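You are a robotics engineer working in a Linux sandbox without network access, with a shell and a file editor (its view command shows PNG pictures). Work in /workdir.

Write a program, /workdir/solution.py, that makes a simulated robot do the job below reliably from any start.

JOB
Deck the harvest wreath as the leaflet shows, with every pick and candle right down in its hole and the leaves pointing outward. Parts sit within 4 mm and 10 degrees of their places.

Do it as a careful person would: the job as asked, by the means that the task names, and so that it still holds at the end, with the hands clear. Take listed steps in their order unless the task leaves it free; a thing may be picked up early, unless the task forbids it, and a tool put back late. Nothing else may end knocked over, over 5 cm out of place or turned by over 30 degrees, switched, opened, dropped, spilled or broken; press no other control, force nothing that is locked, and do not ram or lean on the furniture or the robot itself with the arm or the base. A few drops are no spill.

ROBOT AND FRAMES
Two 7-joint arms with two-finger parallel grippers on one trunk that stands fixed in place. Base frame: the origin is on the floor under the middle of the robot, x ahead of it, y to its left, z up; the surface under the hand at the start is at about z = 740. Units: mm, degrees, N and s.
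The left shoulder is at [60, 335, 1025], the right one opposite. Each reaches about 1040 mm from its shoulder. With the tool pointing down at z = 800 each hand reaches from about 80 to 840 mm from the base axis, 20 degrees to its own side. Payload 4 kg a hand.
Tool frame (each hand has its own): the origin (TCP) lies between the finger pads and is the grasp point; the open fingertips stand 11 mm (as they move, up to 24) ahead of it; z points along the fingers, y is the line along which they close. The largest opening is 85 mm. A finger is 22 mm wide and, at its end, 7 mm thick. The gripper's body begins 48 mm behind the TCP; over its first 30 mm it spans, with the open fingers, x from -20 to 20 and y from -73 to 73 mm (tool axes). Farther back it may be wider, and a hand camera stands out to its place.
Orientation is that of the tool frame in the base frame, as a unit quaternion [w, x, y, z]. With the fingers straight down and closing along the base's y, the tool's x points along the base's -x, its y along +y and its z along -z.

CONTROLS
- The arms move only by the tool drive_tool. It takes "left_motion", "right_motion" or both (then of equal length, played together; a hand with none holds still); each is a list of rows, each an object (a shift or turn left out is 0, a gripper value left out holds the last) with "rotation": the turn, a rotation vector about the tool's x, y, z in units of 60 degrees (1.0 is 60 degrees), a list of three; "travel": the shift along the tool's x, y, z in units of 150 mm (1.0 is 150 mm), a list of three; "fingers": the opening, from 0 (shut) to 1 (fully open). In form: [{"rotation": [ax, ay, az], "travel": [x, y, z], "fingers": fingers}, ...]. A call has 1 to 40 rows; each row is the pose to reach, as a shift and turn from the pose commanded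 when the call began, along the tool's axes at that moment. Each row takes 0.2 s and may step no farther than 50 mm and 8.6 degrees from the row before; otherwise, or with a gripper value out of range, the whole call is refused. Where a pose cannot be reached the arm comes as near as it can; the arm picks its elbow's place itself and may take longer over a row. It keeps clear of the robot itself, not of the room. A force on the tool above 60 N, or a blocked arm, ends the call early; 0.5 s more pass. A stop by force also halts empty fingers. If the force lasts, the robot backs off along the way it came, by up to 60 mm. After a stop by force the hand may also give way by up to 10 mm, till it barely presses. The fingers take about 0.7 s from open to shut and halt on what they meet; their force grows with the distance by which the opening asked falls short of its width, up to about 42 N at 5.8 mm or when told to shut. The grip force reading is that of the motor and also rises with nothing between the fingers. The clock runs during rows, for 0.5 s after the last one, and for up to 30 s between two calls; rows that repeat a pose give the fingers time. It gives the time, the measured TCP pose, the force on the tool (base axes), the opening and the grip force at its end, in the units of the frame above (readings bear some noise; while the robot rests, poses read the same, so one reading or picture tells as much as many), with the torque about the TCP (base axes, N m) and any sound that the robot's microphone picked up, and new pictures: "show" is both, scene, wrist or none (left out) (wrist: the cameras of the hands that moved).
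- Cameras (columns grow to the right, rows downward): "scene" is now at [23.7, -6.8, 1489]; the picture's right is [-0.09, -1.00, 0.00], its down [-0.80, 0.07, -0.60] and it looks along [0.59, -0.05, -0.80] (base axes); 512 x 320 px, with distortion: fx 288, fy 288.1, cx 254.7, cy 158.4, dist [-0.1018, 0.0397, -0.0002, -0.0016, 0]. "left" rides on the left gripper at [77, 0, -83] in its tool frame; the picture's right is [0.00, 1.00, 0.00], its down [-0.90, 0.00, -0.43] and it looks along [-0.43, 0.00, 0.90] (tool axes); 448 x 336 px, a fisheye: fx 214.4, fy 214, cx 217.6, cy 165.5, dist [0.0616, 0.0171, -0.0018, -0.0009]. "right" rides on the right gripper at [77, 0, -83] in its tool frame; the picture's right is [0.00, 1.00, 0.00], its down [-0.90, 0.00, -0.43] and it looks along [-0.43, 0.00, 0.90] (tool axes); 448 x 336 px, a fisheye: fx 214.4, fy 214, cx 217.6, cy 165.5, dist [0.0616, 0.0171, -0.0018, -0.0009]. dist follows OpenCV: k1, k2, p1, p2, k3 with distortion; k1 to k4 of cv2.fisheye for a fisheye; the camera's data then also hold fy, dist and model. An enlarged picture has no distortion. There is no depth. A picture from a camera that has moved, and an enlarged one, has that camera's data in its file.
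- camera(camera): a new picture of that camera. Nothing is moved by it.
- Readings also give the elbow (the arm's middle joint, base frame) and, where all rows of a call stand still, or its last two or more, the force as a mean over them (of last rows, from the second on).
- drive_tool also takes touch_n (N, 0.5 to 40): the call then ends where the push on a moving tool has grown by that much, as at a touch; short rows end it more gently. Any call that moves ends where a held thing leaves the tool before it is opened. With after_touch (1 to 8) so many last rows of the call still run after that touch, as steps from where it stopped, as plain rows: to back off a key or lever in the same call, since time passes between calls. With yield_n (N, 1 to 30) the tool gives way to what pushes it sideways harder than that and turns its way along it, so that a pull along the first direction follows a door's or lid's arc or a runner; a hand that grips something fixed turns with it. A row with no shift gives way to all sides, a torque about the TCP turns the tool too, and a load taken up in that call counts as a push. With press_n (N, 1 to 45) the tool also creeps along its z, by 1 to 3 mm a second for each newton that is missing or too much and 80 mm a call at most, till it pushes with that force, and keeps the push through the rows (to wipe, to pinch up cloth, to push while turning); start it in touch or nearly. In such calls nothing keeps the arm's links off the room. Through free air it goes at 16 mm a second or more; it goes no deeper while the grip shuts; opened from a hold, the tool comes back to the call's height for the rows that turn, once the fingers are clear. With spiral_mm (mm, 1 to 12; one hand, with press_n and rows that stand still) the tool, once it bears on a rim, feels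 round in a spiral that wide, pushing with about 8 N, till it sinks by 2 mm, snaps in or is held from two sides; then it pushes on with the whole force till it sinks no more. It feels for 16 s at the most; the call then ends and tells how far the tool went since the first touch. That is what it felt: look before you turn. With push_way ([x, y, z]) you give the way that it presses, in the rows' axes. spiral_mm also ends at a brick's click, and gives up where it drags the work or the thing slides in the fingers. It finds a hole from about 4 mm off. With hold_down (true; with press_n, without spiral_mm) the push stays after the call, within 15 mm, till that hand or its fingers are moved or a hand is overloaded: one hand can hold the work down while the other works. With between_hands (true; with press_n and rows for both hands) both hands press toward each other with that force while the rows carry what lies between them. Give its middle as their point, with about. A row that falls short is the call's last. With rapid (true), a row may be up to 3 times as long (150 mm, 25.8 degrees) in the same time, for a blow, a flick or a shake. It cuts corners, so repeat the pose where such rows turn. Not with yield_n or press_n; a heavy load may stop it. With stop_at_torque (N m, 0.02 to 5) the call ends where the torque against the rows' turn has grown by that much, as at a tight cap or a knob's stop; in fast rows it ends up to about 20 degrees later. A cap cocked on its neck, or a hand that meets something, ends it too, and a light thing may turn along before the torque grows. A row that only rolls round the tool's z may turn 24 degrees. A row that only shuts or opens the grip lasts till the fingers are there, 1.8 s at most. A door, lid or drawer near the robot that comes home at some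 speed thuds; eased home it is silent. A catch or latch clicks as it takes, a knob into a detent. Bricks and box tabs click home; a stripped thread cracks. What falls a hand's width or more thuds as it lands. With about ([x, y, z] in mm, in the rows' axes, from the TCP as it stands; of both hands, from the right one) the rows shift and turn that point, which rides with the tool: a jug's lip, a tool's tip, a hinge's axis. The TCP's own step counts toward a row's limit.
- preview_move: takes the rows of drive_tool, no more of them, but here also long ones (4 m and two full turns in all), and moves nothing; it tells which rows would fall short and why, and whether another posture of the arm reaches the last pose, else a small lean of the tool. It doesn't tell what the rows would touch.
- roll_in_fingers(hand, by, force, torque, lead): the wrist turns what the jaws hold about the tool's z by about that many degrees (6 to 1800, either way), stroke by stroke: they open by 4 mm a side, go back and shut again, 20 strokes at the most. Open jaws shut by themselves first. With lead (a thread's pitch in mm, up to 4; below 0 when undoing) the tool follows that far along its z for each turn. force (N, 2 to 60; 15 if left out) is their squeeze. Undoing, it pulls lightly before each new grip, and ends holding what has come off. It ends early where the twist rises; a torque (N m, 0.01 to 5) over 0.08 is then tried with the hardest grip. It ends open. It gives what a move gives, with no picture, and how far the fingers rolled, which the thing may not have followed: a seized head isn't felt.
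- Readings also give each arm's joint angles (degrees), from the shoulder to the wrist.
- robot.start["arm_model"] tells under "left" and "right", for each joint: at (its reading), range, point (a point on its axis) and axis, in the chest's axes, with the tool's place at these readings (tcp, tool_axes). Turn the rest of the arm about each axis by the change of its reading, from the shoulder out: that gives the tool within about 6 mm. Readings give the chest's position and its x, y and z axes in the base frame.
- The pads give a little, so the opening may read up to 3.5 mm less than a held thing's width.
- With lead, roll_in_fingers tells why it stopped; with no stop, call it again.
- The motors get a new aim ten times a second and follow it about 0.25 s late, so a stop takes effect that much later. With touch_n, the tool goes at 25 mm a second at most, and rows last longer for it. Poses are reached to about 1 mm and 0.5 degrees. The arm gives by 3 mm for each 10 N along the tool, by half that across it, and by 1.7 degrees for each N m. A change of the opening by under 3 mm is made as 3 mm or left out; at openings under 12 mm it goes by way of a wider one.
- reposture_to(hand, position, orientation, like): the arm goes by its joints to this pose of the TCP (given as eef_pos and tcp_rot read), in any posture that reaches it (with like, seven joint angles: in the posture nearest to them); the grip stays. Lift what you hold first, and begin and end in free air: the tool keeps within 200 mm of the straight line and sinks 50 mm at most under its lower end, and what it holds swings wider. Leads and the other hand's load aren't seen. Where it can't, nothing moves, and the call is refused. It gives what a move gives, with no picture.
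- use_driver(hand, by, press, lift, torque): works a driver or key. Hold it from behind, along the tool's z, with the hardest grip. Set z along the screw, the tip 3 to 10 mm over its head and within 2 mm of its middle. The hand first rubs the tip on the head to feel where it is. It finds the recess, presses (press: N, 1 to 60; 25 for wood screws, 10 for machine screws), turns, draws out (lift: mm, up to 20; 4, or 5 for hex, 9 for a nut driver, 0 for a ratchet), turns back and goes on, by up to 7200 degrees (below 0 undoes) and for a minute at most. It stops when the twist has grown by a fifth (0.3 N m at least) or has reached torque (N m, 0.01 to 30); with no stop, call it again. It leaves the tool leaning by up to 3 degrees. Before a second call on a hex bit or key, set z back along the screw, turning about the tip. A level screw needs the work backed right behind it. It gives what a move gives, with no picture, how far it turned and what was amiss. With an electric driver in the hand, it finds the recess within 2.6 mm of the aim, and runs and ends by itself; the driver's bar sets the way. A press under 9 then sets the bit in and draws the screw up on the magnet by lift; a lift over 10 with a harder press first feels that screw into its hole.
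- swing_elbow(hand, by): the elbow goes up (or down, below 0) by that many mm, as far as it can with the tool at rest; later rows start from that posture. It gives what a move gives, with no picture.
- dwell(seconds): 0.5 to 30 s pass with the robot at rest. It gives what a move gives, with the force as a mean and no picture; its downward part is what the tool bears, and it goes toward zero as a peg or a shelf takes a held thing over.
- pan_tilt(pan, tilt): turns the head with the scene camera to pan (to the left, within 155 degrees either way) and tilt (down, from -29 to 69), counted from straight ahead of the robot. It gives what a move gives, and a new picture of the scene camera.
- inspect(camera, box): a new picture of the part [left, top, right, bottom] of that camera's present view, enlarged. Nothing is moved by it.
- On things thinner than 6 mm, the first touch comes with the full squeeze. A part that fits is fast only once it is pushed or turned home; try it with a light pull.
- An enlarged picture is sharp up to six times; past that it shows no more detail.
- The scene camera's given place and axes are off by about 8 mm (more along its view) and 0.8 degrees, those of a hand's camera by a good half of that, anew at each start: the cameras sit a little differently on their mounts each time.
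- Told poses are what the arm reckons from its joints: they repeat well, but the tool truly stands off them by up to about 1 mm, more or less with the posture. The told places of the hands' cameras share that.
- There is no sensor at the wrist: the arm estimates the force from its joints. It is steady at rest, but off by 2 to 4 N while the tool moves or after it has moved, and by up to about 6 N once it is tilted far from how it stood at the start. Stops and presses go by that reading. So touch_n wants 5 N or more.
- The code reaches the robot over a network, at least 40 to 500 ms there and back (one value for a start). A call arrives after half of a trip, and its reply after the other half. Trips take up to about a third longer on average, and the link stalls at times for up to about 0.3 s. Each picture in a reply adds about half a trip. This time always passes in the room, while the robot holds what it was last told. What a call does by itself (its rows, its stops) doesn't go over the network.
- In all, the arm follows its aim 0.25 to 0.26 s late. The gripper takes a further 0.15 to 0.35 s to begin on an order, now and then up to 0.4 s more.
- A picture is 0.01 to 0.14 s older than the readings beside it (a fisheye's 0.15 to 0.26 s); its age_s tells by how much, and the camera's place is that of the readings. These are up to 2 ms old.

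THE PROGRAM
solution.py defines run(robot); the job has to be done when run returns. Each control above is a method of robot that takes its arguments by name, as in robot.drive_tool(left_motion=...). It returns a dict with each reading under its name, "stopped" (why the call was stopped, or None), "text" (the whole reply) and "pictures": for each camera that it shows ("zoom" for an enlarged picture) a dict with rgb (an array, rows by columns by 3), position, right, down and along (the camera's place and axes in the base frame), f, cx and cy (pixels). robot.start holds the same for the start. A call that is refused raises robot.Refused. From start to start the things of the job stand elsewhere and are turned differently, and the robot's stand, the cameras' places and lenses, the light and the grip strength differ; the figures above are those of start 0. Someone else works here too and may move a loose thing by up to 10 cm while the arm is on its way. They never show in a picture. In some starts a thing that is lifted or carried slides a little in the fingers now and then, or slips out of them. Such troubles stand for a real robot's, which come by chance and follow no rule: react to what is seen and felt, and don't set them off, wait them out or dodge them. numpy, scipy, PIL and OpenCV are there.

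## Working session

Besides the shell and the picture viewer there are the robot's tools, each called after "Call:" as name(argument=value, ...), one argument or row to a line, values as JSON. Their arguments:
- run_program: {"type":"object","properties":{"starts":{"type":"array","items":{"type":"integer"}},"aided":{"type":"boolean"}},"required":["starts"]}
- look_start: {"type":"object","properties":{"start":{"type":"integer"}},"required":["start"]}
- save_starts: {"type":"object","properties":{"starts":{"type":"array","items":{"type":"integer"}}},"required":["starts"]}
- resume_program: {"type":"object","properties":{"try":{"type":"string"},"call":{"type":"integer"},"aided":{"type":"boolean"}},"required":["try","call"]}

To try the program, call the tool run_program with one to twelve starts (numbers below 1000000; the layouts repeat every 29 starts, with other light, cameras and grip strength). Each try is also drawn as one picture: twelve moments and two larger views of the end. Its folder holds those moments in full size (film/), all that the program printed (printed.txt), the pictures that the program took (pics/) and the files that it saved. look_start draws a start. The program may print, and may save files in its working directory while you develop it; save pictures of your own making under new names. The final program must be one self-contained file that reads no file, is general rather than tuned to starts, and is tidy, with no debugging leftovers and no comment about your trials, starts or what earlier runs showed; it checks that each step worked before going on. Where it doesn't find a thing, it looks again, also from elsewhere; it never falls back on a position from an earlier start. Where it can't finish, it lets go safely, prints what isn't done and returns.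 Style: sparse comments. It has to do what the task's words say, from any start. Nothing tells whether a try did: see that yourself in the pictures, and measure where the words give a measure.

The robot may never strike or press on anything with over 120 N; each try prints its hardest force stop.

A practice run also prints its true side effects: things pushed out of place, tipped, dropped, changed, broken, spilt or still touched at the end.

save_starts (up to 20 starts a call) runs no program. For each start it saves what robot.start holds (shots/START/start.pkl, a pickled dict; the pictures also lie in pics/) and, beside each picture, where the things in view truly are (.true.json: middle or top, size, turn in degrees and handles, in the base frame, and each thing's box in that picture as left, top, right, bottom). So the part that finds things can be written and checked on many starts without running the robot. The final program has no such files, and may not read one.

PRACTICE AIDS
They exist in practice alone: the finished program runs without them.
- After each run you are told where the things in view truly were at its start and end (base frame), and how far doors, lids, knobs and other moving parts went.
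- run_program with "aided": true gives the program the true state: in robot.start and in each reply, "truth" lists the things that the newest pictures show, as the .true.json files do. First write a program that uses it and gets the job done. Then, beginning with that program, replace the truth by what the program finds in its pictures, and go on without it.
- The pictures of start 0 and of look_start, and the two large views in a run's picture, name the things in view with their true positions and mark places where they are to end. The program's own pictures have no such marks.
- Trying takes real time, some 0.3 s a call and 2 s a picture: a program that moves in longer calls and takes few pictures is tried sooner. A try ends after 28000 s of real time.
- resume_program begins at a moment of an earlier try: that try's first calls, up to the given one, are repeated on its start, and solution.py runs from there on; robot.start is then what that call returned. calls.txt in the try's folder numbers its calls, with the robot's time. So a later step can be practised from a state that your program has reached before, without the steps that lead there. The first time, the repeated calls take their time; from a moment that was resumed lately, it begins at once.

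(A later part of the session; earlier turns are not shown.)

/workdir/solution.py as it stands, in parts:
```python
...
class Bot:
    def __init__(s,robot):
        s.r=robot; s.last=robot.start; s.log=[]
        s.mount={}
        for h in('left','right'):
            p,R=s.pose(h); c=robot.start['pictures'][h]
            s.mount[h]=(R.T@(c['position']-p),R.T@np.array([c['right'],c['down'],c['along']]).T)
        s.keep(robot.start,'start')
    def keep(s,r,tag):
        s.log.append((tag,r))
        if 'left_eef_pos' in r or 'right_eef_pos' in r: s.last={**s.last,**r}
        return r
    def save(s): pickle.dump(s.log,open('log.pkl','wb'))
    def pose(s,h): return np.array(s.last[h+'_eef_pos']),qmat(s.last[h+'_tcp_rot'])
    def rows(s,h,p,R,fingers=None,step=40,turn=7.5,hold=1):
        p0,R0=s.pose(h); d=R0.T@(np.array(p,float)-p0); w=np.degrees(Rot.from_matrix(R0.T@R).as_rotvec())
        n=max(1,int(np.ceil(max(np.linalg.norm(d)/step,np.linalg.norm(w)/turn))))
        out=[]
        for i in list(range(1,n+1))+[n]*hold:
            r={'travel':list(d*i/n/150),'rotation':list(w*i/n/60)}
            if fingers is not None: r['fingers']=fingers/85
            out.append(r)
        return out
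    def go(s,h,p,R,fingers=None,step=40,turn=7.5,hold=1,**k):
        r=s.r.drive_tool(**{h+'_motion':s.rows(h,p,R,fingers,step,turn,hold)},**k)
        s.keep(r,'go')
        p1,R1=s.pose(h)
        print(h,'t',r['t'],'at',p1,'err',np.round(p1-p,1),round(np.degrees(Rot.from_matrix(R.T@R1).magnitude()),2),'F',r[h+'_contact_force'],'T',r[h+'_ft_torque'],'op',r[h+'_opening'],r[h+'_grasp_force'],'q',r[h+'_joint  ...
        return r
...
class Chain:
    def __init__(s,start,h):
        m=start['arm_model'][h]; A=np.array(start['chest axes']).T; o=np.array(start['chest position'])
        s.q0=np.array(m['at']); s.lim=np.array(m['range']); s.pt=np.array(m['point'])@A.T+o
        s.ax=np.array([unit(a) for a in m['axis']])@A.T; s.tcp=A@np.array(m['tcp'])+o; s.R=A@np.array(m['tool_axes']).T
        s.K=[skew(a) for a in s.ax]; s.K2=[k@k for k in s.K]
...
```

View /workdir/v/a.png

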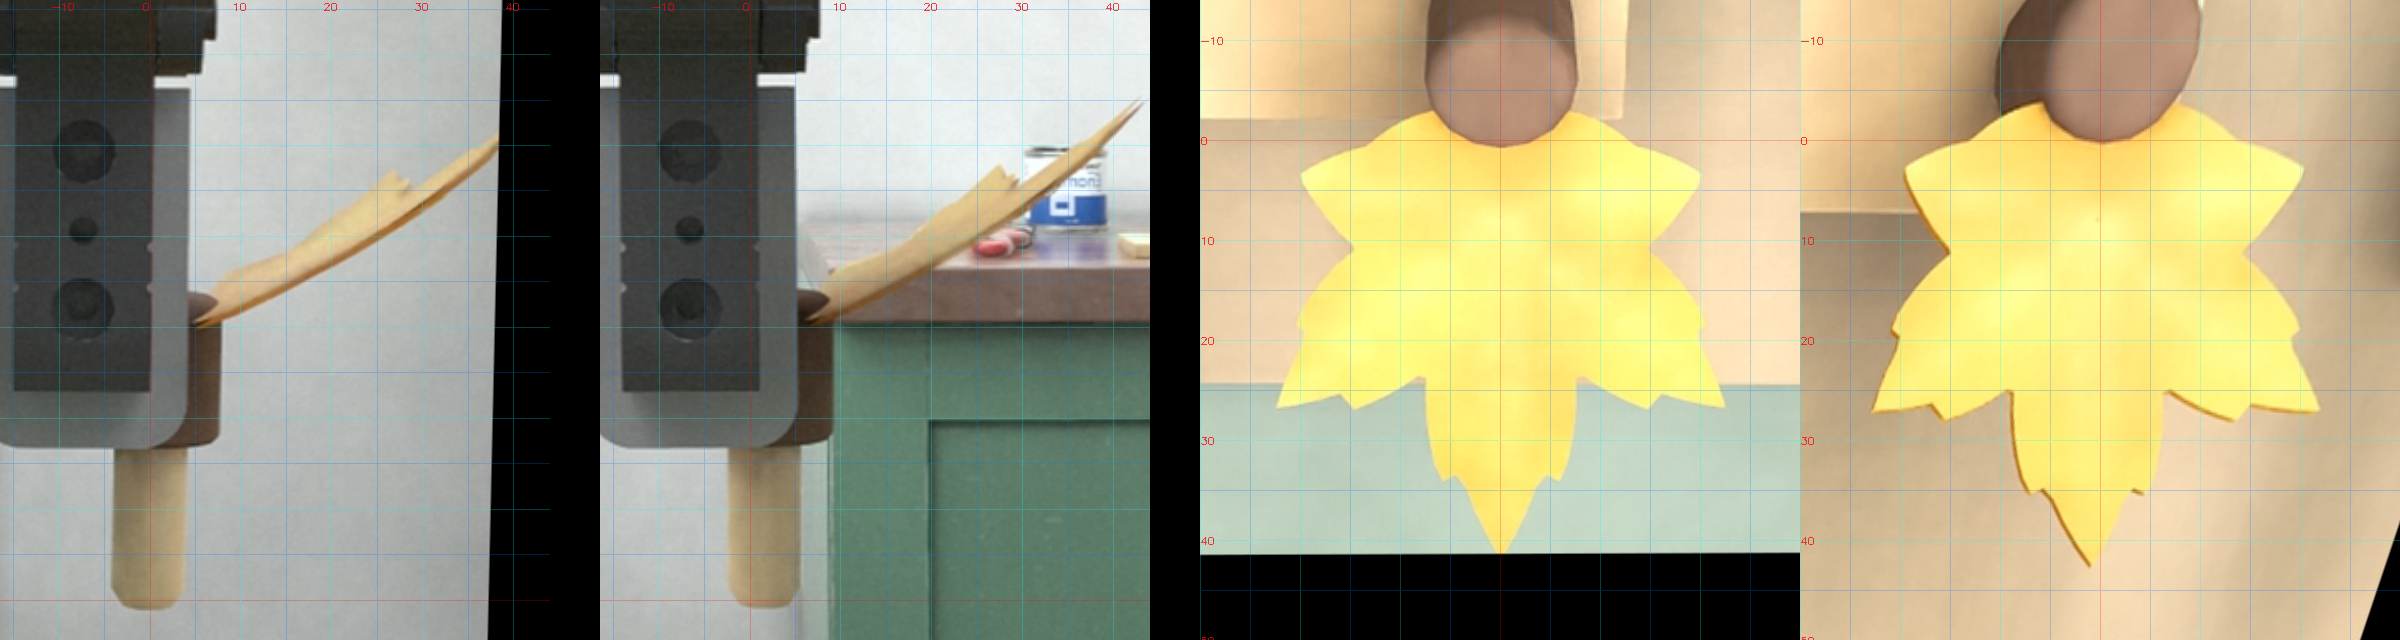

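```bash
mkdir -p /workdir/src; cd /workdir/src; cat > s1_geom.py <<'E'
"""Decks the harvest wreath: pumpkins, pine cones, leaves, then candles."""
import itertools
from functools import lru_cache

import cv2
import numpy as np
from scipy.optimize import least_squares
from scipy.spatial.transform import Rotation

# ---------------------------------------------------------------- geometry

UP = np.array([0.0, 0.0, 1.0])
norm = np.linalg.norm


def unit(v):
    v = np.asarray(v, float)
    return v / np.maximum(norm(v, axis=-1, keepdims=True), 1e-9)


def turn(degrees):
    return Rotation.from_rotvec(np.asarray(degrees, float), degrees=True).as_matrix()


def frame(R=np.eye(3), p=(0, 0, 0)):
    R, p = np.asarray(R, float), np.asarray(p, float)
    T = np.zeros(np.broadcast_shapes(R.shape[:-2], p.shape[:-1]) + (4, 4))
    T[..., :3, :3], T[..., :3, 3], T[..., 3, 3] = R, p, 1
    return T


def spin(axis, degrees):
    return frame(turn(np.multiply.outer(degrees, np.eye(3)[axis])))


def shift(p):
    return frame(p=p)


def inv(T):
    R = np.swapaxes(T[..., :3, :3], -1, -2)
    return frame(R, -(R @ T[..., :3, 3:])[..., 0])


def carry(T, X):
    """Points X (n, 3) or one point, moved by one pose or by many."""
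    X = np.asarray(X)
    if X.ndim == 1:
        return T[..., :3, :3] @ X + T[..., :3, 3]
    return X @ np.swapaxes(T[..., :3, :3], -1, -2) + T[..., None, :3, 3]


def angle(a, b):
    return np.degrees(np.arccos(np.clip((unit(a) * unit(b)).sum(-1), -1, 1)))


def rotation_between(A, B):
    trace = (A[..., :3, :3] * B[..., :3, :3]).sum((-1, -2))
    return np.degrees(np.arccos(np.clip((trace - 1) / 2, -1, 1)))


def wrap(degrees, period=360):
    return (degrees + period / 2) % period - period / 2


def heading(T):
    return np.degrees(np.arctan2(T[1, 0], T[0, 0]))


def level(x, y, z, yaw):
    return frame(turn(yaw * UP), (x, y, z))


def pointing(z):
    """Poses whose z is the given direction."""
    z = unit(z)
    x = unit(np.cross(np.where(np.abs(z[..., 1:2]) < 0.9, (0, 1, 0), (1, 0, 0)), z))
    return frame(np.stack([x, np.cross(z, x), z], -1))


def circle(n):
    a = np.arange(n) * 2 * np.pi / n
    return np.c_[np.cos(a), np.sin(a), np.zeros(n)]


def directions(n):
    i = np.arange(n)
    z = 1 - (2 * i + 1) / n
    r = np.sqrt(1 - z * z)
    return np.c_[r * np.cos(2.39996 * i), r * np.sin(2.39996 * i), z]


def lattice(*axes):
    return np.stack(np.meshgrid(*axes, indexing='ij'), -1).astype(float)


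def box_distance(X, lo, hi):
    x, y, z = (np.maximum(lo[i] - X[..., i], X[..., i] - hi[i]) for i in range(3))
    outside = np.sqrt(np.maximum(x, 0) ** 2 + np.maximum(y, 0) ** 2 + np.maximum(z, 0) ** 2)
    return outside + np.minimum(np.maximum(np.maximum(x, y), z), 0)


def box_corners(lo, hi):
    return lattice(*zip(lo, hi)).reshape(-1, 3)


def box_surface(lo, hi, step):
    X = lattice(*[np.linspace(a, b, int(np.ceil((b - a) / step)) + 1) for a, b in zip(lo, hi)]).reshape(-1, 3)
    return X[box_distance(X, lo, hi) > -1e-6]


class Outline:
    """Signed distance to a plane polygon."""

    def __init__(self, polygon):
        self.origin = polygon.min(0) - 45
        size = ((np.ptp(polygon, axis=0) + 90) * 4).astype(int)
        inside = np.zeros(size[::-1], np.uint8)
        cv2.fillPoly(inside, [np.round((polygon - self.origin) * 4).astype(np.int32)], 1)
        self.table = (cv2.distanceTransform(1 - inside, cv2.DIST_L2, 0) - cv2.distanceTransform(inside, cv2.DIST_L2, 0)) / 4

    def __call__(self, a, b):
        i = np.clip(((b - self.origin[1]) * 4 + 0.5).astype(int), 0, self.table.shape[0] - 1)
        j = np.clip(((a - self.origin[0]) * 4 + 0.5).astype(int), 0, self.table.shape[1] - 1)
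        return self.table[i, j]


def mirrored(half):
    half = np.array(half, float)
    return np.r_[half, half[::-1] * (-1, 1)]


class Lathe:
    """A round piece about the part's z, given as (radius, height) pairs."""
    convex = True

    def __init__(self, colour, profile):
        self.colour, self.profile = colour, np.array(profile, float)
        self.outline = Outline(mirrored(profile))
        self.vertices = np.concatenate([circle(20) * r + UP * z for r, z in profile])
        r, z = self.profile.T
        heights = np.linspace(z[0], z[-1], int(np.ptp(z) / 4) + 2)
        self.surface = np.concatenate([circle(12) * np.interp(h, z, r) + UP * h for h in heights])
        self.middle = UP * np.average(heights, weights=np.interp(heights, z, r))

    def distance(self, X):
        return self.outline(np.hypot(X[..., 0], X[..., 1]), X[..., 2])


class Blade:
    """The leaf itself: a dished sheet that rises along the part's x."""
    convex = False
    HALF = [(3, -0.5), (6.5, -3), (10, -2), (13.3, 0.5), (17, 1.8), (20, 3.3), (18, 7.3), (14.7, 11), (18.5, 14.7),
            (20.3, 18.5), (22.4, 26.3), (14.7, 27.2), (7.7, 24.3), (7.3, 29.5), (5.6, 34.3), (0.2, 42)]
    ROOT = shift((7, 0, 32)) @ spin(1, -35.0)

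    def __init__(self, colour):
        self.colour = colour
        edge = mirrored(self.HALF)
        self.outline = Outline(edge)
        self.vertices = self.on_sheet(edge)
        inner = lattice(np.arange(-20, 21, 4), np.arange(0, 41, 4)).reshape(-1, 2)
        inner = self.on_sheet(inner[self.outline(*inner.T) < -1])
        self.surface = np.r_[self.vertices, inner]
        self.middle = inner.mean(0)

    @staticmethod
    def dish(across, along):
        return 0.0034 * np.minimum((along - 19) ** 2, 600) + 0.0058 * np.minimum(across ** 2, 520) - 1.6

    def on_sheet(self, P):
        return carry(self.ROOT, np.c_[P[:, 1], P[:, 0], self.dish(*P.T)])

    def distance(self, X):
        along, across, off = np.moveaxis(carry(inv(self.ROOT), X), -1, 0)
        return np.hypot(np.maximum(self.outline(across, along), 0), off - self.dish(across, along)) - 1


class Shape:
    """A kind of part. Its origin is the tip that goes into the hole; the first piece is the showy one."""

    def __init__(self, name, *pieces, depth=18):
        self.name, self.pieces, self.depth = name, pieces, depth
        self.round = pieces[0].convex
        self.surface = np.concatenate([p.surface for p in pieces])
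        self.middle = pieces[0].middle
        self.radius = norm(self.surface - self.middle, axis=1).max()

    def distance(self, X, skip=None):
        return np.min([p.distance(X) for p in self.pieces if p is not skip] + [np.full(X.shape[:-1], 45.0)], 0)


PIN = Lathe('pin', [(3, 0), (4, 2), (4, 18)])
STEM = Lathe('stem', [(2.6, 45), (2.1, 52)])
SLEEVE = Lathe('sleeve', [(7.5, 18), (7.5, 33.7), (6, 34.7)])
PUMPKIN = [(7, 18), (12.5, 19.9), (15.5, 22), (17.5, 26.5), (17.9, 32), (17.4, 37), (15.8, 41.5), (10, 45)]
SHAPES = {
    'orange': Shape('orange pumpkin', Lathe('orange', PUMPKIN), PIN, STEM),
    'white': Shape('white pumpkin', Lathe('white', PUMPKIN), PIN, STEM),
    'cone': Shape('pine cone', Lathe('cone', [(10, 18), (14, 27), (15.3, 37), (14.4, 47), (10.5, 57), (5, 66), (1, 69)]), PIN),
    'red': Shape('red leaf', Blade('red'), SLEEVE, PIN),
    'yellow': Shape('yellow leaf', Blade('yellow'), SLEEVE, PIN),
    'candle': Shape('candle', Lathe('wax', [(10.5, 0), (10.5, 78), (9, 84), (2, 87)]), depth=21),
}

# The leaflet's view from above, clockwise from the far hole, and its steps.
PATTERN = ['orange', 'red', 'candle', 'cone', 'white', 'yellow', 'candle', 'cone'] * 2
STEPS = [('white', 'orange'), ('cone',), ('yellow', 'red'), ('candle',)]

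# The ring's frame is the middle of its top face; each hole's x points outward.
RING_TOP, RING_HEIGHT = 775.0, 26.0
HOLES = spin(2, -22.5 * np.arange(16)) @ shift((102, 0, 0))
RIMS = np.array([14.7 if kind == 'candle' else 8.4 for kind in PATTERN])

# The board's frame is the middle of its top face.
BOARD_SIZE, BOARD_THICK, RACK_HEIGHT = np.array([140.0, 330.0]), 9.0, 20.0
RACKS = [((x0, side * y - half, 0), (x1, side * y + half, RACK_HEIGHT)) for side in (-1, 1)
         for x0, x1, y, half in ((-118, -22, 190, 12), (-118, -22, 275, 12), (22, 118, 190, 12), (20, 125, 275, 19))]
LEAFLET = shift((165, 0, -9)) @ spin(1, 20.0), (-4, -220, 0), (60, 220, 320)


def tip_reach(opening):
    """How far the fingertips stand ahead of the TCP."""
    return 11 + 57.15 * (np.sqrt(1 - ((opening / 2 - 5.4) / 57.15) ** 2) - 0.76)


def hand_boxes(narrow, wide):
    """The gripper as (lo, hi, sampling step), over all openings from narrow to wide."""
    a, b, front, back = narrow / 2, wide / 2, tip_reach(narrow), tip_reach(wide)
    finger = [((-11, a, back - 39), (11, b + 7, front), 3.5),
              ((-8, a + 7, back - 45), (8, b + 13.5, front - 6.5), 4.5),
              ((-18, a + 1, back - 58), (18, b + 15, front - 39), 7),
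              ((-14, a + 15, back - 60), (14, b + 32, front - 44), 8),
              ((-19, 0, -52), (19, min(b + 40, 72), back - 58), 10)]
    other = [((lo[0], -hi[1], lo[2]), (hi[0], -lo[1], hi[2]), step) for lo, hi, step in finger]
    body = [((-20, -71, -95), (20, 71, -48), 14),
            ((-36, -40, -150), (36, 40, -72), 18),
            ((36, -16, -125), (96, 16, -70), 14),
            ((-62, -18, -128), (-36, 18, -82), 16),
            ((36, -46, -185), (82, 46, -140), 22)]
    return finger + other + body


@lru_cache(maxsize=None)
def hand_points(narrow, wide):
    """Points all over the gripper and its wrist, each with a radius."""
    boxes = hand_boxes(narrow, wide)
    clouds = [box_surface(*box) for box in boxes] + [np.outer(np.arange(-160, -330, -30), UP)]
    radii = [max(0, box[2] - 5) * 0.35 for box in boxes] + [52]
    return np.concatenate(clouds).astype(np.float32), np.repeat(radii, [len(c) for c in clouds]).astype(np.float32)


def hand_distance(X, narrow, wide):
    wrist = np.hypot(np.hypot(X[..., 0], X[..., 1]), X[..., 2] - np.clip(X[..., 2], -320, -160)) - 50
    return np.min([box_distance(X, lo, hi) for lo, hi, _ in hand_boxes(narrow, wide)] + [wrist], 0)


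class Part:
    def __init__(self, kind, pose, quality=0.0, views=()):
        self.kind, self.shape, self.pose = kind, SHAPES[kind], pose
        self.quality, self.views = quality, list(views)
        self.hole = None
        self.failures = 0

    @property
    def middle(self):
        return carry(self.pose, self.shape.middle)

    @property
    def tilt(self):
        return angle(self.pose[:3, 2], UP)


class World:
    """What stands on the table, as distances."""
    FAR = 30.0

    def __init__(self, ring):
        self.ring = ring
        self.board = shift(-RING_HEIGHT * UP) @ level(*ring[:3, 3], 0)
        self.clutter = []
        self.parts = []

    @property
    def table(self):
        return self.board[2, 3] - BOARD_THICK

    def seat(self, hole):
        return self.ring @ HOLES[hole] @ shift(-SHAPES[PATTERN[hole]].depth * UP)

    def fixed_distance(self, X):
        B = carry(inv(self.board).astype(X.dtype), X)
        d = np.minimum(X[:, 2] - self.table, box_distance(carry(inv(LEAFLET[0]), B), *LEAFLET[1:]))
        low = np.flatnonzero(B[:, 2] < RING_HEIGHT + 20 + self.FAR)
        if len(low):
            B, R = B[low], X[low] - self.ring[:3, 3]
            section = np.c_[np.hypot(R[:, 0], R[:, 1]), np.zeros(len(R)), R[:, 2]]
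            near = np.minimum(box_distance(section, (81, -99, -22), (123, 99, -4)) - 4.5,
                              box_distance(B, (*-BOARD_SIZE, -99), (*BOARD_SIZE, 0)))
            lo, hi = B.min(0) - self.FAR, B.max(0) + self.FAR
            for box in RACKS + self.clutter:
                if (box[0] < hi).all() and (box[1] > lo).all():
                    near = np.minimum(near, box_distance(B, *box))
            d[low] = np.minimum(d[low], near)
        return d

    def parts_distance(self, X, skip=None):
        d = np.full(len(X), self.FAR * 3)
        low = np.flatnonzero(X[:, 2] < self.table + 105 + self.FAR * 3)
        L = X[low]
        for part in self.parts:
            if part is not skip:
                off = L - part.middle.astype(X.dtype)
                rough = np.sqrt(np.einsum('ij,ij->i', off, off)) - part.shape.radius
                near = np.flatnonzero(rough < 15)
                rough[near] = part.shape.distance(carry(inv(part.pose), L[near]))
                d[low] = np.minimum(d[low], rough)
        return d

    def distance(self, X, skip=None):
        flat = X.reshape(-1, 3)
        return np.minimum(self.fixed_distance(flat), self.parts_distance(flat, skip)).reshape(X.shape[:-1])

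    def hand_clearance(self, tools, narrow, wide, skip=None):
        points, radii = hand_points(round(narrow), round(wide))
        return (self.distance(carry(tools.astype(np.float32), points), skip) - radii).min(-1)


E
cat > s2_ring.py <<'E'
# ---------------------------------------------------------------- pictures, ring and board

def camera_pose(picture):
    axes = np.array([picture['right'], picture['down'], picture['along']], float).T
    return frame(Rotation.from_matrix(axes).as_matrix(), picture['position'])


class View:
    """An undistorted picture, its camera's pose and the grippers that may hide things in it."""

    def __init__(self, picture, pose, hands=()):
        self.rgb = picture['rgb'].astype(np.float32)
        self.f, self.centre = picture['f'], np.array([picture['cx'], picture['cy']])
        self.pose = pose
        self.open = np.ones(self.rgb.shape[:2], np.uint8)
        for tool, opening in hands:
            for lo, hi, _ in hand_boxes(opening, opening)[:11]:
                corners = carry(tool, box_corners(np.subtract(lo, 1), np.add(hi, 1)))
                if self.depth(corners).min() > 5:
                    cv2.fillConvexPoly(self.open, cv2.convexHull(self.project(corners).astype(np.int32)), 0)

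    @property
    def eye(self):
        return self.pose[:3, 3]

    def depth(self, X):
        return (X - self.eye) @ self.pose[:3, 2]

    def project(self, X):
        x = (X - self.eye) @ self.pose[:3, :3]
        return x[..., :2] / np.maximum(x[..., 2:], 1) * self.f + self.centre

    def rays(self, uv):
        return unit(np.concatenate([(uv - self.centre) / self.f, np.ones(uv.shape[:-1] + (1,))], -1) @ self.pose[:3, :3].T)

    def on_plane(self, uv, z):
        d = self.rays(uv)
        return self.eye + d * ((z - self.eye[2]) / d[..., 2:])

    def sample(self, X, image=None):
        return lookup(self.rgb if image is None else image, self.project(X))

    def shows(self, X):
        return self.sample(X, self.open) > 0


def lookup(image, uv):
    flat = uv.reshape(-1, 2).astype(np.float32)
    padded = np.resize(flat, (len(flat) // 1024 + 1, 1024, 2))
    values = cv2.remap(image, padded, None, cv2.INTER_LINEAR).reshape((-1,) + image.shape[2:])
    return values[:len(flat)].reshape(uv.shape[:-1] + image.shape[2:])


def is_moss(rgb):
    r, g, b = np.moveaxis(rgb, -1, 0)
    return (g > 0.99 * r) & (b < 0.7 * g) & (g > 35)


def warmth(rgb):
    """Above zero on wood and cloth, below it on the table."""
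    r, g, b = np.moveaxis(rgb, -1, 0)
    return (r - g) / (r + g + 20)


def spot_ring(view, around, reach):
    """The ring's rough pose from its green top and its four wide holes, or None."""
    steps = np.arange(-reach - 150, reach + 150, 2.0)
    X = lattice(around[0] + steps, around[1] + steps, [RING_TOP])[:, :, 0]
    moss = is_moss(view.sample(X)).astype(np.float32)
    r = norm(lattice(np.arange(-146, 147, 2), np.arange(-146, 147, 2)), axis=-1)
    band, beside = np.abs(r - 102) < 19, np.abs(np.abs(r - 102) - 35) < 9
    score = cv2.filter2D(moss, -1, band / band.sum() - beside / beside.sum(), borderType=cv2.BORDER_CONSTANT)
    if score.max() < 0.2:
        return None
    middle = X[np.unravel_index(score.argmax(), score.shape)]
    yaws = np.arange(-45, 45, 0.5)
    inner = np.concatenate([carry(hole, circle(12) * k * rim) for hole, rim in zip(HOLES, RIMS) for k in (0.3, 0.85)])
    outer = np.concatenate([carry(hole, circle(24) * (rim + 3)) for hole, rim in zip(HOLES, RIMS)])
    rings = shift(middle) @ spin(2, yaws)
    green = [(is_moss(rgb) & (rgb[..., 1] > 70)).mean(1) for rgb in (view.sample(carry(rings, P)) for P in (inner, outer))]
    return rings[np.argmax(green[1] - green[0])]


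def find_rim(view, centre, radius, reach):
    """The middle of a hole's brass rim in the ring's top plane, or None."""
    spokes = circle(40)
    if view.shows(centre + spokes * radius).mean() < 0.4:
        return None
    steps = np.arange(-reach, reach + 0.1, 0.6)
    tries = centre + lattice(steps, steps, [0]).reshape(-1, 1, 3)

    def on_rim(centres):
        outside, inside = view.sample(centres + spokes * (radius + 1.3)), view.sample(centres + spokes * (radius - 1.2))
        brass = (inside[..., 0] > 0.95 * inside[..., 1]) & (inside[..., 0] > 0.9 * outside[..., 0])
        return is_moss(outside) & brass & (norm(inside - outside, axis=-1) > 0.12 * outside[..., 1])

    centre = tries[cv2.GaussianBlur(on_rim(tries).sum(1).astype(np.float32).reshape(len(steps), -1), (0, 0), 0.8).argmax(), 0]
    radii = radius + np.arange(-1.3, 1.31, 0.1)
    for _ in range(3):
        good = spokes[on_rim(centre)]
        if len(good) < 20:
            return None
        slope = norm(np.gradient(view.sample(centre + good[:, None] * radii[:, None]), axis=1), axis=2) ** 4 + 1e-9
        edge = (slope * radii).sum(1) / slope.sum(1)
        fit = least_squares(lambda x: np.r_[good[:, :2] @ x[:2] + x[2] - edge, x[2] - radius], (0, 0, radius),
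                            loss='soft_l1', f_scale=0.1)
        centre = centre + (*fit.x[:2], 0)
    return centre if np.median(np.abs(fit.fun)) < 0.25 and abs(fit.x[2] - radius) < 0.9 else None


def find_rims(view, ring, reach):
    found = {i: find_rim(view, (ring @ hole)[:3, 3], RIMS[i], reach) for i, hole in enumerate(HOLES)}
    holes = [i for i in found if found[i] is not None]
    return holes, np.array([found[i] for i in holes])


def adjust_ring(ring, holes, centres):
    """The ring moved in its plane so that these holes lie at these centres."""
    def posed(x):
        return shift((x[0], x[1], 0)) @ ring @ spin(2, x[2])

    def misses(x):
        return np.r_[((posed(x) @ HOLES[holes])[:, :2, 3] - centres[:, :2]).ravel(), 0.2 * x[2]]

    return posed(least_squares(misses, np.zeros(3), loss='soft_l1', f_scale=0.3).x)


def calibrate(sightings, ring):
    """From rims seen in several views: the ring's pose and the camera's error on its mount."""
    def unpack(x):
        return level(*x[:4]), frame(turn(x[7:]), x[4:7])

    def misses(x):
        posed, error = unpack(x)
        out = [0.6 * (x[2] - RING_TOP), 0.12 * x[4:7], 1.2 * x[7:]]
        for view, holes, uv in sightings:
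            seen = carry(inv(view.pose @ error), (posed @ HOLES[holes])[:, :3, 3])
            miss = seen[:, :2] - (uv - view.centre) / view.f * seen[:, 2:]
            out += [3 * (miss - miss.mean(0)).ravel(), 2 * miss.mean(0)]
        return np.hstack(out)

    start = np.r_[ring[:3, 3], heading(ring), np.zeros(6)]
    return unpack(least_squares(misses, start, loss='soft_l1', f_scale=0.8).x)


E
cat > s4_arm.py <<'E'
# ---------------------------------------------------------------- arms

class Trouble(Exception):
    """A step did not work out; the caller looks again and goes on."""


class Chain:
    """An arm's kinematics."""
    REST = np.array([-10.0, 25, -45, 85, 15, 80, 0])

    def __init__(self, start, side):
        model = start['arm_model'][side]
        chest = frame(np.array(start['chest axes']).T, start['chest position'])
        self.zero, self.limits = np.array(model['at']), np.array(model['range'])
        self.points = carry(chest, np.array(model['point']))
        self.axes = unit(model['axis']) @ chest[:3, :3].T
        self.tool = chest @ frame(np.array(model['tool_axes']).T, model['tcp'])
        self.cross = np.array([np.cross(np.eye(3), axis) for axis in self.axes])

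    def forward(self, Q):
        R, t = np.eye(3), np.zeros((len(Q), 3))
        joints, axes = np.empty((2, len(Q), 7, 3))
        for i, a in enumerate(np.radians(Q - self.zero).T[..., None, None]):
            joints[:, i], axes[:, i] = R @ self.points[i] + t, R @ self.axes[i]
            R = R @ (np.eye(3) + np.sin(a) * self.cross[i] + (1 - np.cos(a)) * self.cross[i] @ self.cross[i])
            t = joints[:, i] - R @ self.points[i]
        return frame(R, t) @ self.tool, joints, axes

    def solve(self, tools):
        """Elbow-up joint angles for tool poses, and how many degrees they keep from limits and singularities."""
        Q = np.tile(self.REST, (len(tools), 1))
        lo, hi = self.limits.T
        for i in range(45):
            T, joints, axes = self.forward(Q)
            lean = unit(np.cross(T[:, :3, 2], tools[:, :3, 2])) * np.radians(angle(T[:, :3, 2], tools[:, :3, 2]))[:, None]
            error = np.c_[(tools[:, :3, 3] - T[:, :3, 3]) / 300, lean]
            J = np.concatenate([np.cross(axes, T[:, None, :3, 3] - joints) / 300, axes], 2).swapaxes(1, 2)
            pushed = np.maximum(Q - hi + 25, 0) + np.minimum(Q - lo - 25, 0)
            ease = np.radians(((self.REST - Q) * (0.2, 0.2, 0.2, 0, 0.06, 0, 0) - pushed * (0.4, 0.4, 0.4, 0, 0.4, 0.6, 0)) * (i < 37))
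            wanted = error - (J @ ease[..., None])[..., 0]
            step = ease + (J.swapaxes(1, 2) @ np.linalg.solve(J @ J.swapaxes(1, 2) + 2e-3 * np.eye(6), wanted[..., None]))[..., 0]
            step *= np.minimum(1, 0.3 / np.maximum(np.abs(step).max(1, keepdims=True), 1e-9))
            Q[:, :6] = np.clip(Q + np.degrees(step), lo, hi)[:, :6]
        T, _, axes = self.forward(Q)
        roll = np.arctan2((np.cross(T[:, :3, 0], tools[:, :3, 0]) * axes[:, 6]).sum(1), (T[:, :3, 0] * tools[:, :3, 0]).sum(1))
        Q[:, 6] = wrap(Q[:, 6] + np.degrees(roll))
        room = np.minimum(Q - lo, hi - Q) - (0, 0, 0, 3, 0, 0, 8)
        room = np.minimum(room.min(1), np.abs(Q[:, 5]) - 8)
        return Q, np.where(norm(error, axis=1) < 0.005, room, -99)

    def balls(self, Q):
        """Points along the upper arm and forearm, whose radius is about 55 mm."""
        joints = self.forward(Q)[1]
        s = np.linspace(0, 1, 7)[:, None]
        return np.concatenate([joints[:, a, None] * (1 - s) + joints[:, b, None] * s for a, b in ((2, 3), (3, 5))], 1)


class Arm:
    def __init__(self, robot, readings, side):
        self.robot, self.readings, self.side = robot, readings, side
        self.sign = 1 if side == 'left' else -1
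        self.chain = Chain(robot.start, side)
        self.lens = robot.start['pictures'][side]
        self.offset, self.error = np.eye(4), np.eye(4)
        self.told_mount = inv(self.tool) @ camera_pose(self.lens)
        self.home = frame(turn((0, 180, 0)), (330, self.sign * 480, 1080))
        self.home = spin(2, 0.0) @ self.home @ spin(2, 90.0)
        self.world = self.other = None
        self.held = None
        self.settled = True

    @property
    def tool(self):
        w, x, y, z = self.readings[self.side + '_tcp_rot']
        return self.offset @ frame(Rotation.from_quat((x, y, z, w)).as_matrix(), self.readings[self.side + '_eef_pos'])

    @property
    def mount(self):
        return self.told_mount @ self.error

    @property
    def joints(self):
        return np.array(self.readings[self.side + '_joint angles'])

    @property
    def opening(self):
        return float(np.clip(self.readings[self.side + '_opening'], 0, 85))

    def call(self, control, **arguments):
        try:
            reply = control(**arguments)
        except self.robot.Refused as refusal:
            raise Trouble(f'{self.side} arm refused: {refusal}')
        self.readings.update(reply)
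        self.settled = False
        if self.held and 'left the tool' in (reply['stopped'] or ''):
            raise Trouble(f'the {self.held.shape.name} slipped out')
        return reply

    def slide(self, goal=None, opening=None, step=15.0, hold=1, **options):
        """A straight move. True if it ran to its end."""
        move = inv(self.tool) @ (self.tool if goal is None else goal)
        rotation = Rotation.from_matrix(move[:3, :3]).as_rotvec(degrees=True)
        n = int(np.clip(np.ceil(max(norm(move[:3, 3]) / step, norm(rotation) / 6)), 1, 40 - hold))
        rows = [{'travel': list(move[:3, 3] * s / 150), 'rotation': list(rotation * s / 60)}
                for s in np.minimum(np.arange(1, n + hold + 1) / n, 1)]
        if opening is not None:
            rows[0]['fingers'] = float(np.clip(opening / 85, 0, 1))
        return not self.call(self.robot.drive_tool, **{self.side + '_motion': rows}, **options)['stopped']

    def fingers(self, opening):
        return self.slide(opening=opening, hold=5)

    def spheres(self, Q):
        """The whole arm as coarse spheres: centres for each posture, and radii."""
        hand = np.array([(0, 28, 0, 36), (0, -28, 0, 36), (0, 42, -55, 44), (0, -42, -55, 44), (0, 0, -110, 58), (72, 0, -95, 34),
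                         (45, 0, -160, 58), (0, 0, -210, 55), (0, 0, -260, 55)], float)
        balls = self.chain.balls(Q)
        return np.concatenate([carry(self.chain.forward(Q)[0], hand[:, :3]), balls], 1), np.r_[hand[:, 3], [58] * balls.shape[1]]

    def gap_to_other(self, Q, other_Q=None):
        mine, r = self.spheres(Q)
        theirs, s = self.other.spheres(self.other.joints[None] if other_Q is None else other_Q)
        return (norm(mine[:, :, None] - theirs[:, None], axis=-1) - r[:, None] - s).min((1, 2))

    def clearance(self, Q, tools=None, opening=None):
        """How far the arm and what it holds keep from the things on the table, for each posture."""
        tools = self.chain.forward(Q)[0] if tools is None else tools
        opening = self.opening if opening is None else opening
        room = np.minimum(self.world.hand_clearance(tools, opening, opening), self.world.distance(self.chain.balls(Q)).min(1) - 58)
        if self.held:
            room = np.minimum(room, self.world.distance(carry(tools @ self.held.pose, self.held.shape.surface)).min(1))
        return room

    def raised(self, tool, height):
        out = tool[:3, 3] - self.chain.points[1]
        back = 0.6 * height * np.clip((norm(out[:2]) - 450) / 150, 0, 1)
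        return shift(height * UP - back * unit(out * (1, 1, 0))) @ tool

    def route(self, goal, gap):
        """Poses and postures that lead to the goal with straight joint moves between them, or None."""
        lifts = (0, 45, 100, 180)
        poses = np.array([self.raised(T, h) for T in (self.tool, goal) for h in lifts] + [self.home])
        Q, room = self.chain.solve(poses)
        Q[0], room[0] = self.joints, 1
        if room[4] < 0:
            return None
        ends = self.clearance(Q[[0, 4]])
        gap = min(gap, self.gap_to_other(Q[:1])[0] - 3)

        @lru_cache(maxsize=None)
        def free(a, b):
            path = np.linspace(Q[a], Q[b], int(np.abs((Q[b] - Q[a]) * (1, 1, 1, 1, 0.5, 0.5, 0.2)).max() / 1.5) + 3)
            needed = np.minimum(12, np.minimum(ends[0] if a == 0 else 99, ends[1] if b == 4 else 99) - 2.5)
            heights = self.chain.forward(path)[0][:, 2, 3]
            return (heights.min() > min(heights[0], heights[-1]) - 40 and self.gap_to_other(path).min() > gap
                    and self.clearance(path).min() > needed)

        options = sorted(itertools.product(range(4), range(4, 8)), key=lambda o: lifts[o[0]] + lifts[o[1] - 4])
        for middle in ((), (8,)):
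            for a, b in options:
                stops = list(dict.fromkeys((0, a, *middle, b, 4)))
                if (room[stops] >= 0).all() and all(free(*leg) for leg in zip(stops, stops[1:])):
                    return [(poses[i], Q[i]) for i in stops[1:]]
        return None

    def travel(self, goal, gap=40.0):
        """A move through free air; the other arm makes way where it has to."""
        if norm(goal[:3, 3] - self.tool[:3, 3]) < 2 and rotation_between(goal, self.tool) < 1:
            return
        stops = self.route(goal, gap)
        if stops is None and gap > 10 and not self.other.held:
            self.other.travel(self.other.home, gap=10)
            stops = self.route(goal, gap)
        if stops is None:
            raise Trouble(f'no clear way for the {self.side} arm')
        for pose, posture in stops:
            told = inv(self.offset) @ pose
            x, y, z, w = Rotation.from_matrix(told[:3, :3]).as_quat().tolist()
            reply = self.call(self.robot.reposture_to, hand=self.side, position=told[:3, 3].tolist(),
                              orientation=[w, x, y, z], like=posture.tolist())
            if reply['stopped']:
                raise Trouble(f'{self.side} arm {reply["stopped"]}')

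    def shoot(self, target, radius):
        """An enlarged picture of a ball around the target, once both arms are at rest."""
        if not (self.settled and self.other.settled):
            self.call(self.robot.dwell, seconds=0.5)
            self.settled = self.other.settled = True
        lens = self.lens
        x = carry(inv(self.tool @ self.mount), target)
        off = np.radians(angle(x, UP))
        middle = unit(x[:2]) * lens['f'] * off * (1 + lens['dist'][0] * off ** 2) + (lens['cx'], lens['cy'])
        half = max(lens['f'] * np.arctan(radius / norm(x)), 37)
        size = np.array(lens['rgb'].shape[1::-1])
        middle = np.clip(middle, 20, size - 20)
        box = np.r_[np.maximum(middle - half, 0), np.minimum(middle + half, size)]
        picture = self.robot.inspect(camera=self.side, box=np.round(box).astype(int).tolist())['pictures']['zoom']
        return View(picture, self.offset @ camera_pose(picture) @ self.error, [(a.tool, a.opening) for a in (self, self.other)])

    def looks(self, target, radius, distance, count, twist=0.0):
        """Pictures of the target from well separated directions; twist also varies the camera's roll."""
        sights = np.concatenate([[-UP]] + [circle(n) * np.sin(a) - UP * np.cos(a) for n, a in ((8, 0.3), (12, 0.56))])
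        cameras = (frame(p=target - sights * distance) @ pointing(sights))[:, None] @ spin(2, np.arange(0, 360, 30.0))
        tools = cameras.reshape(-1, 4, 4) @ spin(0, -13.0) @ inv(self.mount)
        sights = np.repeat(sights, 12, 0)
        Q, room = self.chain.solve(tools)
        usable, taken = room > 4, []
        while len(taken) < count and usable.any():
            cost = (np.abs(Q - self.joints) * (1, 1, 1, 1, 1, 1, 0.6)).max(1) / 12 + np.maximum(15 - room, 0) / 4
            if taken:
                cost -= np.min([np.minimum(angle(sights, sights[i]), 45) + twist * np.minimum(np.abs(Q[:, 6] - Q[i, 6]), 90)
                                for i in taken], 0)
            else:
                cost -= angle(sights, -UP) / 4
            i = np.argmin(np.where(usable, cost, np.inf))
            usable[i] = False
            if self.clearance(Q[i:i + 1])[0] < 20:
                continue
            try:
                self.travel(tools[i])
            except Trouble:
                usable &= rotation_between(tools, tools[i]) > 35
                continue
            taken.append(i)
            yield self.shoot(target, radius)


E
cat > s6_setup.py <<'E'
# ---------------------------------------------------------------- the job

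class Bench:
    """Finds the ring, the board and the parts, and keeps the world up to date."""

    def __init__(self, robot):
        self.robot = robot
        readings = dict(robot.start)
        self.arms = left, right = [Arm(robot, readings, side) for side in ('left', 'right')]
        left.other, right.other = right, left
        self.head = robot.start['pictures']['scene']
        self.world = None

    def nearest_arm(self, point):
        return self.arms[int(point[1] < 0)]

    def overview(self, target, radius):
        """An enlarged picture from the head."""
        head = self.head
        x = carry(inv(camera_pose(head)), target)
        size = np.array(head['rgb'].shape[1::-1])
        middle = np.clip(x[:2] / x[2] * head['f'] + (head['cx'], head['cy']), 30, size - 30)
        half = head['f'] * radius / x[2] * np.array([1, 0.625])
        box = np.r_[np.maximum(middle - half, 0), np.minimum(middle + half, size)]
        picture = self.robot.inspect(camera='scene', box=np.round(box).astype(int).tolist())['pictures']['zoom']
        return View(picture, camera_pose(picture))

    def set_up(self):
        ahead = np.array([620.0, 0, RING_TOP])
        ring = spot_ring(self.overview(ahead, 600), ahead, 300)
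        self.world = World(ring)
        for arm in self.arms:
            arm.world = self.world
        for arm in self.arms:
            arm.fingers(85)
        rings = [self.calibrate(arm) for arm in self.arms]
        self.world.ring = level(*np.mean(rings, 0)[:3, 3], heading(rings[0]) + wrap(heading(rings[1]) - heading(rings[0]), 90) / 2)
        self.world.board[2, 3] = self.world.ring[2, 3] - RING_HEIGHT
        for arm, ring in zip(self.arms, rings):
            arm.offset = shift(self.world.ring[:3, 3] - ring[:3, 3])

    def calibrate(self, arm):
        ring, sightings = self.world.ring, []
        for view in arm.looks(ring[:3, 3], 145, 300, 8, twist=0.3):
            rough = spot_ring(view, ring[:3, 3], 40)
            if rough is None:
                continue
            rough = level(*rough[:3, 3], heading(ring) + wrap(heading(rough) - heading(ring), 90))
            holes, centres = find_rims(view, rough, 6)
            if len(holes) >= 8:
                sightings.append((view, holes, view.project(centres)))
            if len(sightings) == 4:
                break
        if len(sightings) < 3:
            raise Trouble("the ring's holes were not found")
        ring, arm.error = calibrate(sightings, ring)
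        return ring


E
cat > ../dev.py <<'E'
# ---- dev only
import pickle, time
LOG=[]
_shoot=Arm.shoot
def pack(v):
    return dict(rgb=v.rgb.astype(np.uint8),f=v.f,centre=v.centre,pose=v.pose.copy(),open=np.packbits(v.open))
def shoot(self,target,radius):
    v=_shoot(self,target,radius); v.n=len(LOG)
    LOG.append(dict(view=pack(v),side=self.side,target=np.array(target),radius=radius,t=self.readings['t'],tool=self.tool,other=self.other.tool,opening=self.opening,oopening=self.other.opening,tag=TAG[0],error=self.error.copy()))
    return v
Arm.shoot=shoot
TAG=['']
_ov=Bench.overview
def overview(self,t,r):
    v=_ov(self,t,r); LOG.append(dict(view=pack(v),side='scene',target=t,radius=r,tag=TAG[0])); return v
Bench.overview=overview
E
cat > ../e4.py <<'E'
def run(robot):
    b=Bench(robot); TAG[0]='cal'; t0=time.process_time()
    b.set_up(); w=b.world
    print('ring',np.round(w.ring[:3,3],1),round(heading(w.ring),1),[ (np.round(a.offset[:3,3],1).tolist(),np.round(a.error[:3,3],1).tolist()) for a in b.arms],time.process_time()-t0)
    for arm in b.arms[::-1]:
        for k,(x,y,r) in enumerate([(-125,255,150),(75,225,125)]):
            TAG[0]=f'tile {arm.side} {k}'
            n=len(list(arm.looks(carry(w.board,np.array([x,y*arm.sign,10.])),r,310,3)))
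    for a in b.arms: a.travel(a.home)
    TAG[0]='home'; b.overview(w.ring[:3,3],520)
    print('t',b.arms[0].readings['t'],time.process_time()-t0)
    pickle.dump(dict(log=LOG,ring=w.ring,err=[a.error for a in b.arms],off=[a.offset for a in b.arms]),open('log.pkl','wb'))
E
cd ..; cat src/s*.py dev.py e4.py > solution.py; python3 - <<'E'
import pickle,time
exec(open('solution.py').read())
class R: start=pickle.load(open('shots/9/start.pkl','rb'))
b=Bench(R); a=b.arms[1]; b.world=World(level(705,-72,775,0))
for x in b.arms: x.world=b.world
t=time.time(); T=np.array([a.home,a.tool,level(807,-72,800,-90)@spin(1,180.)]*100); Q,room=a.chain.solve(T); print(Q[:3].round(),room[:3],a.joints,time.time()-t, np.abs(a.chain.forward(Q)[0]-T).max())
t=time.time(); print(a.route(a.home,40),a.clearance(Q[:3]),time.time()-t)
E
```

```text
[[-43.   0. -13. 100.   0.  80. 119.]
 [-22.  17. -39.  81.  10.  86. 163.]
 [ 29.  94. -35.   2.  46. 111.  65.]] [ 37.27378714   3.92573352 -99.        ] [-37.7  26.2 -70.5  80.4  24.6  90.1 149.4] 0.03982090950012207 201.4649964565357
[(array([[-2.22044605e-16,  1.00000000e+00,  1.22464680e-16,
         3.30000000e+02],
       [ 1.00000000e+00,  2.22044605e-16,  0.00000000e+00,
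        -4.80000000e+02],
       [-2.71926215e-32,  1.22464680e-16, -1.00000000e+00,
         1.08000000e+03],
       [ 0.00000000e+00,  0.00000000e+00,  0.00000000e+00,
         1.00000000e+00]]), array([-4.26264669e+01,  2.74196140e-01, -1.33343551e+01,  1.00009877e+02,
        6.56485199e-02,  7.97262129e+01,  1.19258144e+02]))] [ 32.          32.         -75.55981445] 0.024025678634643555
```

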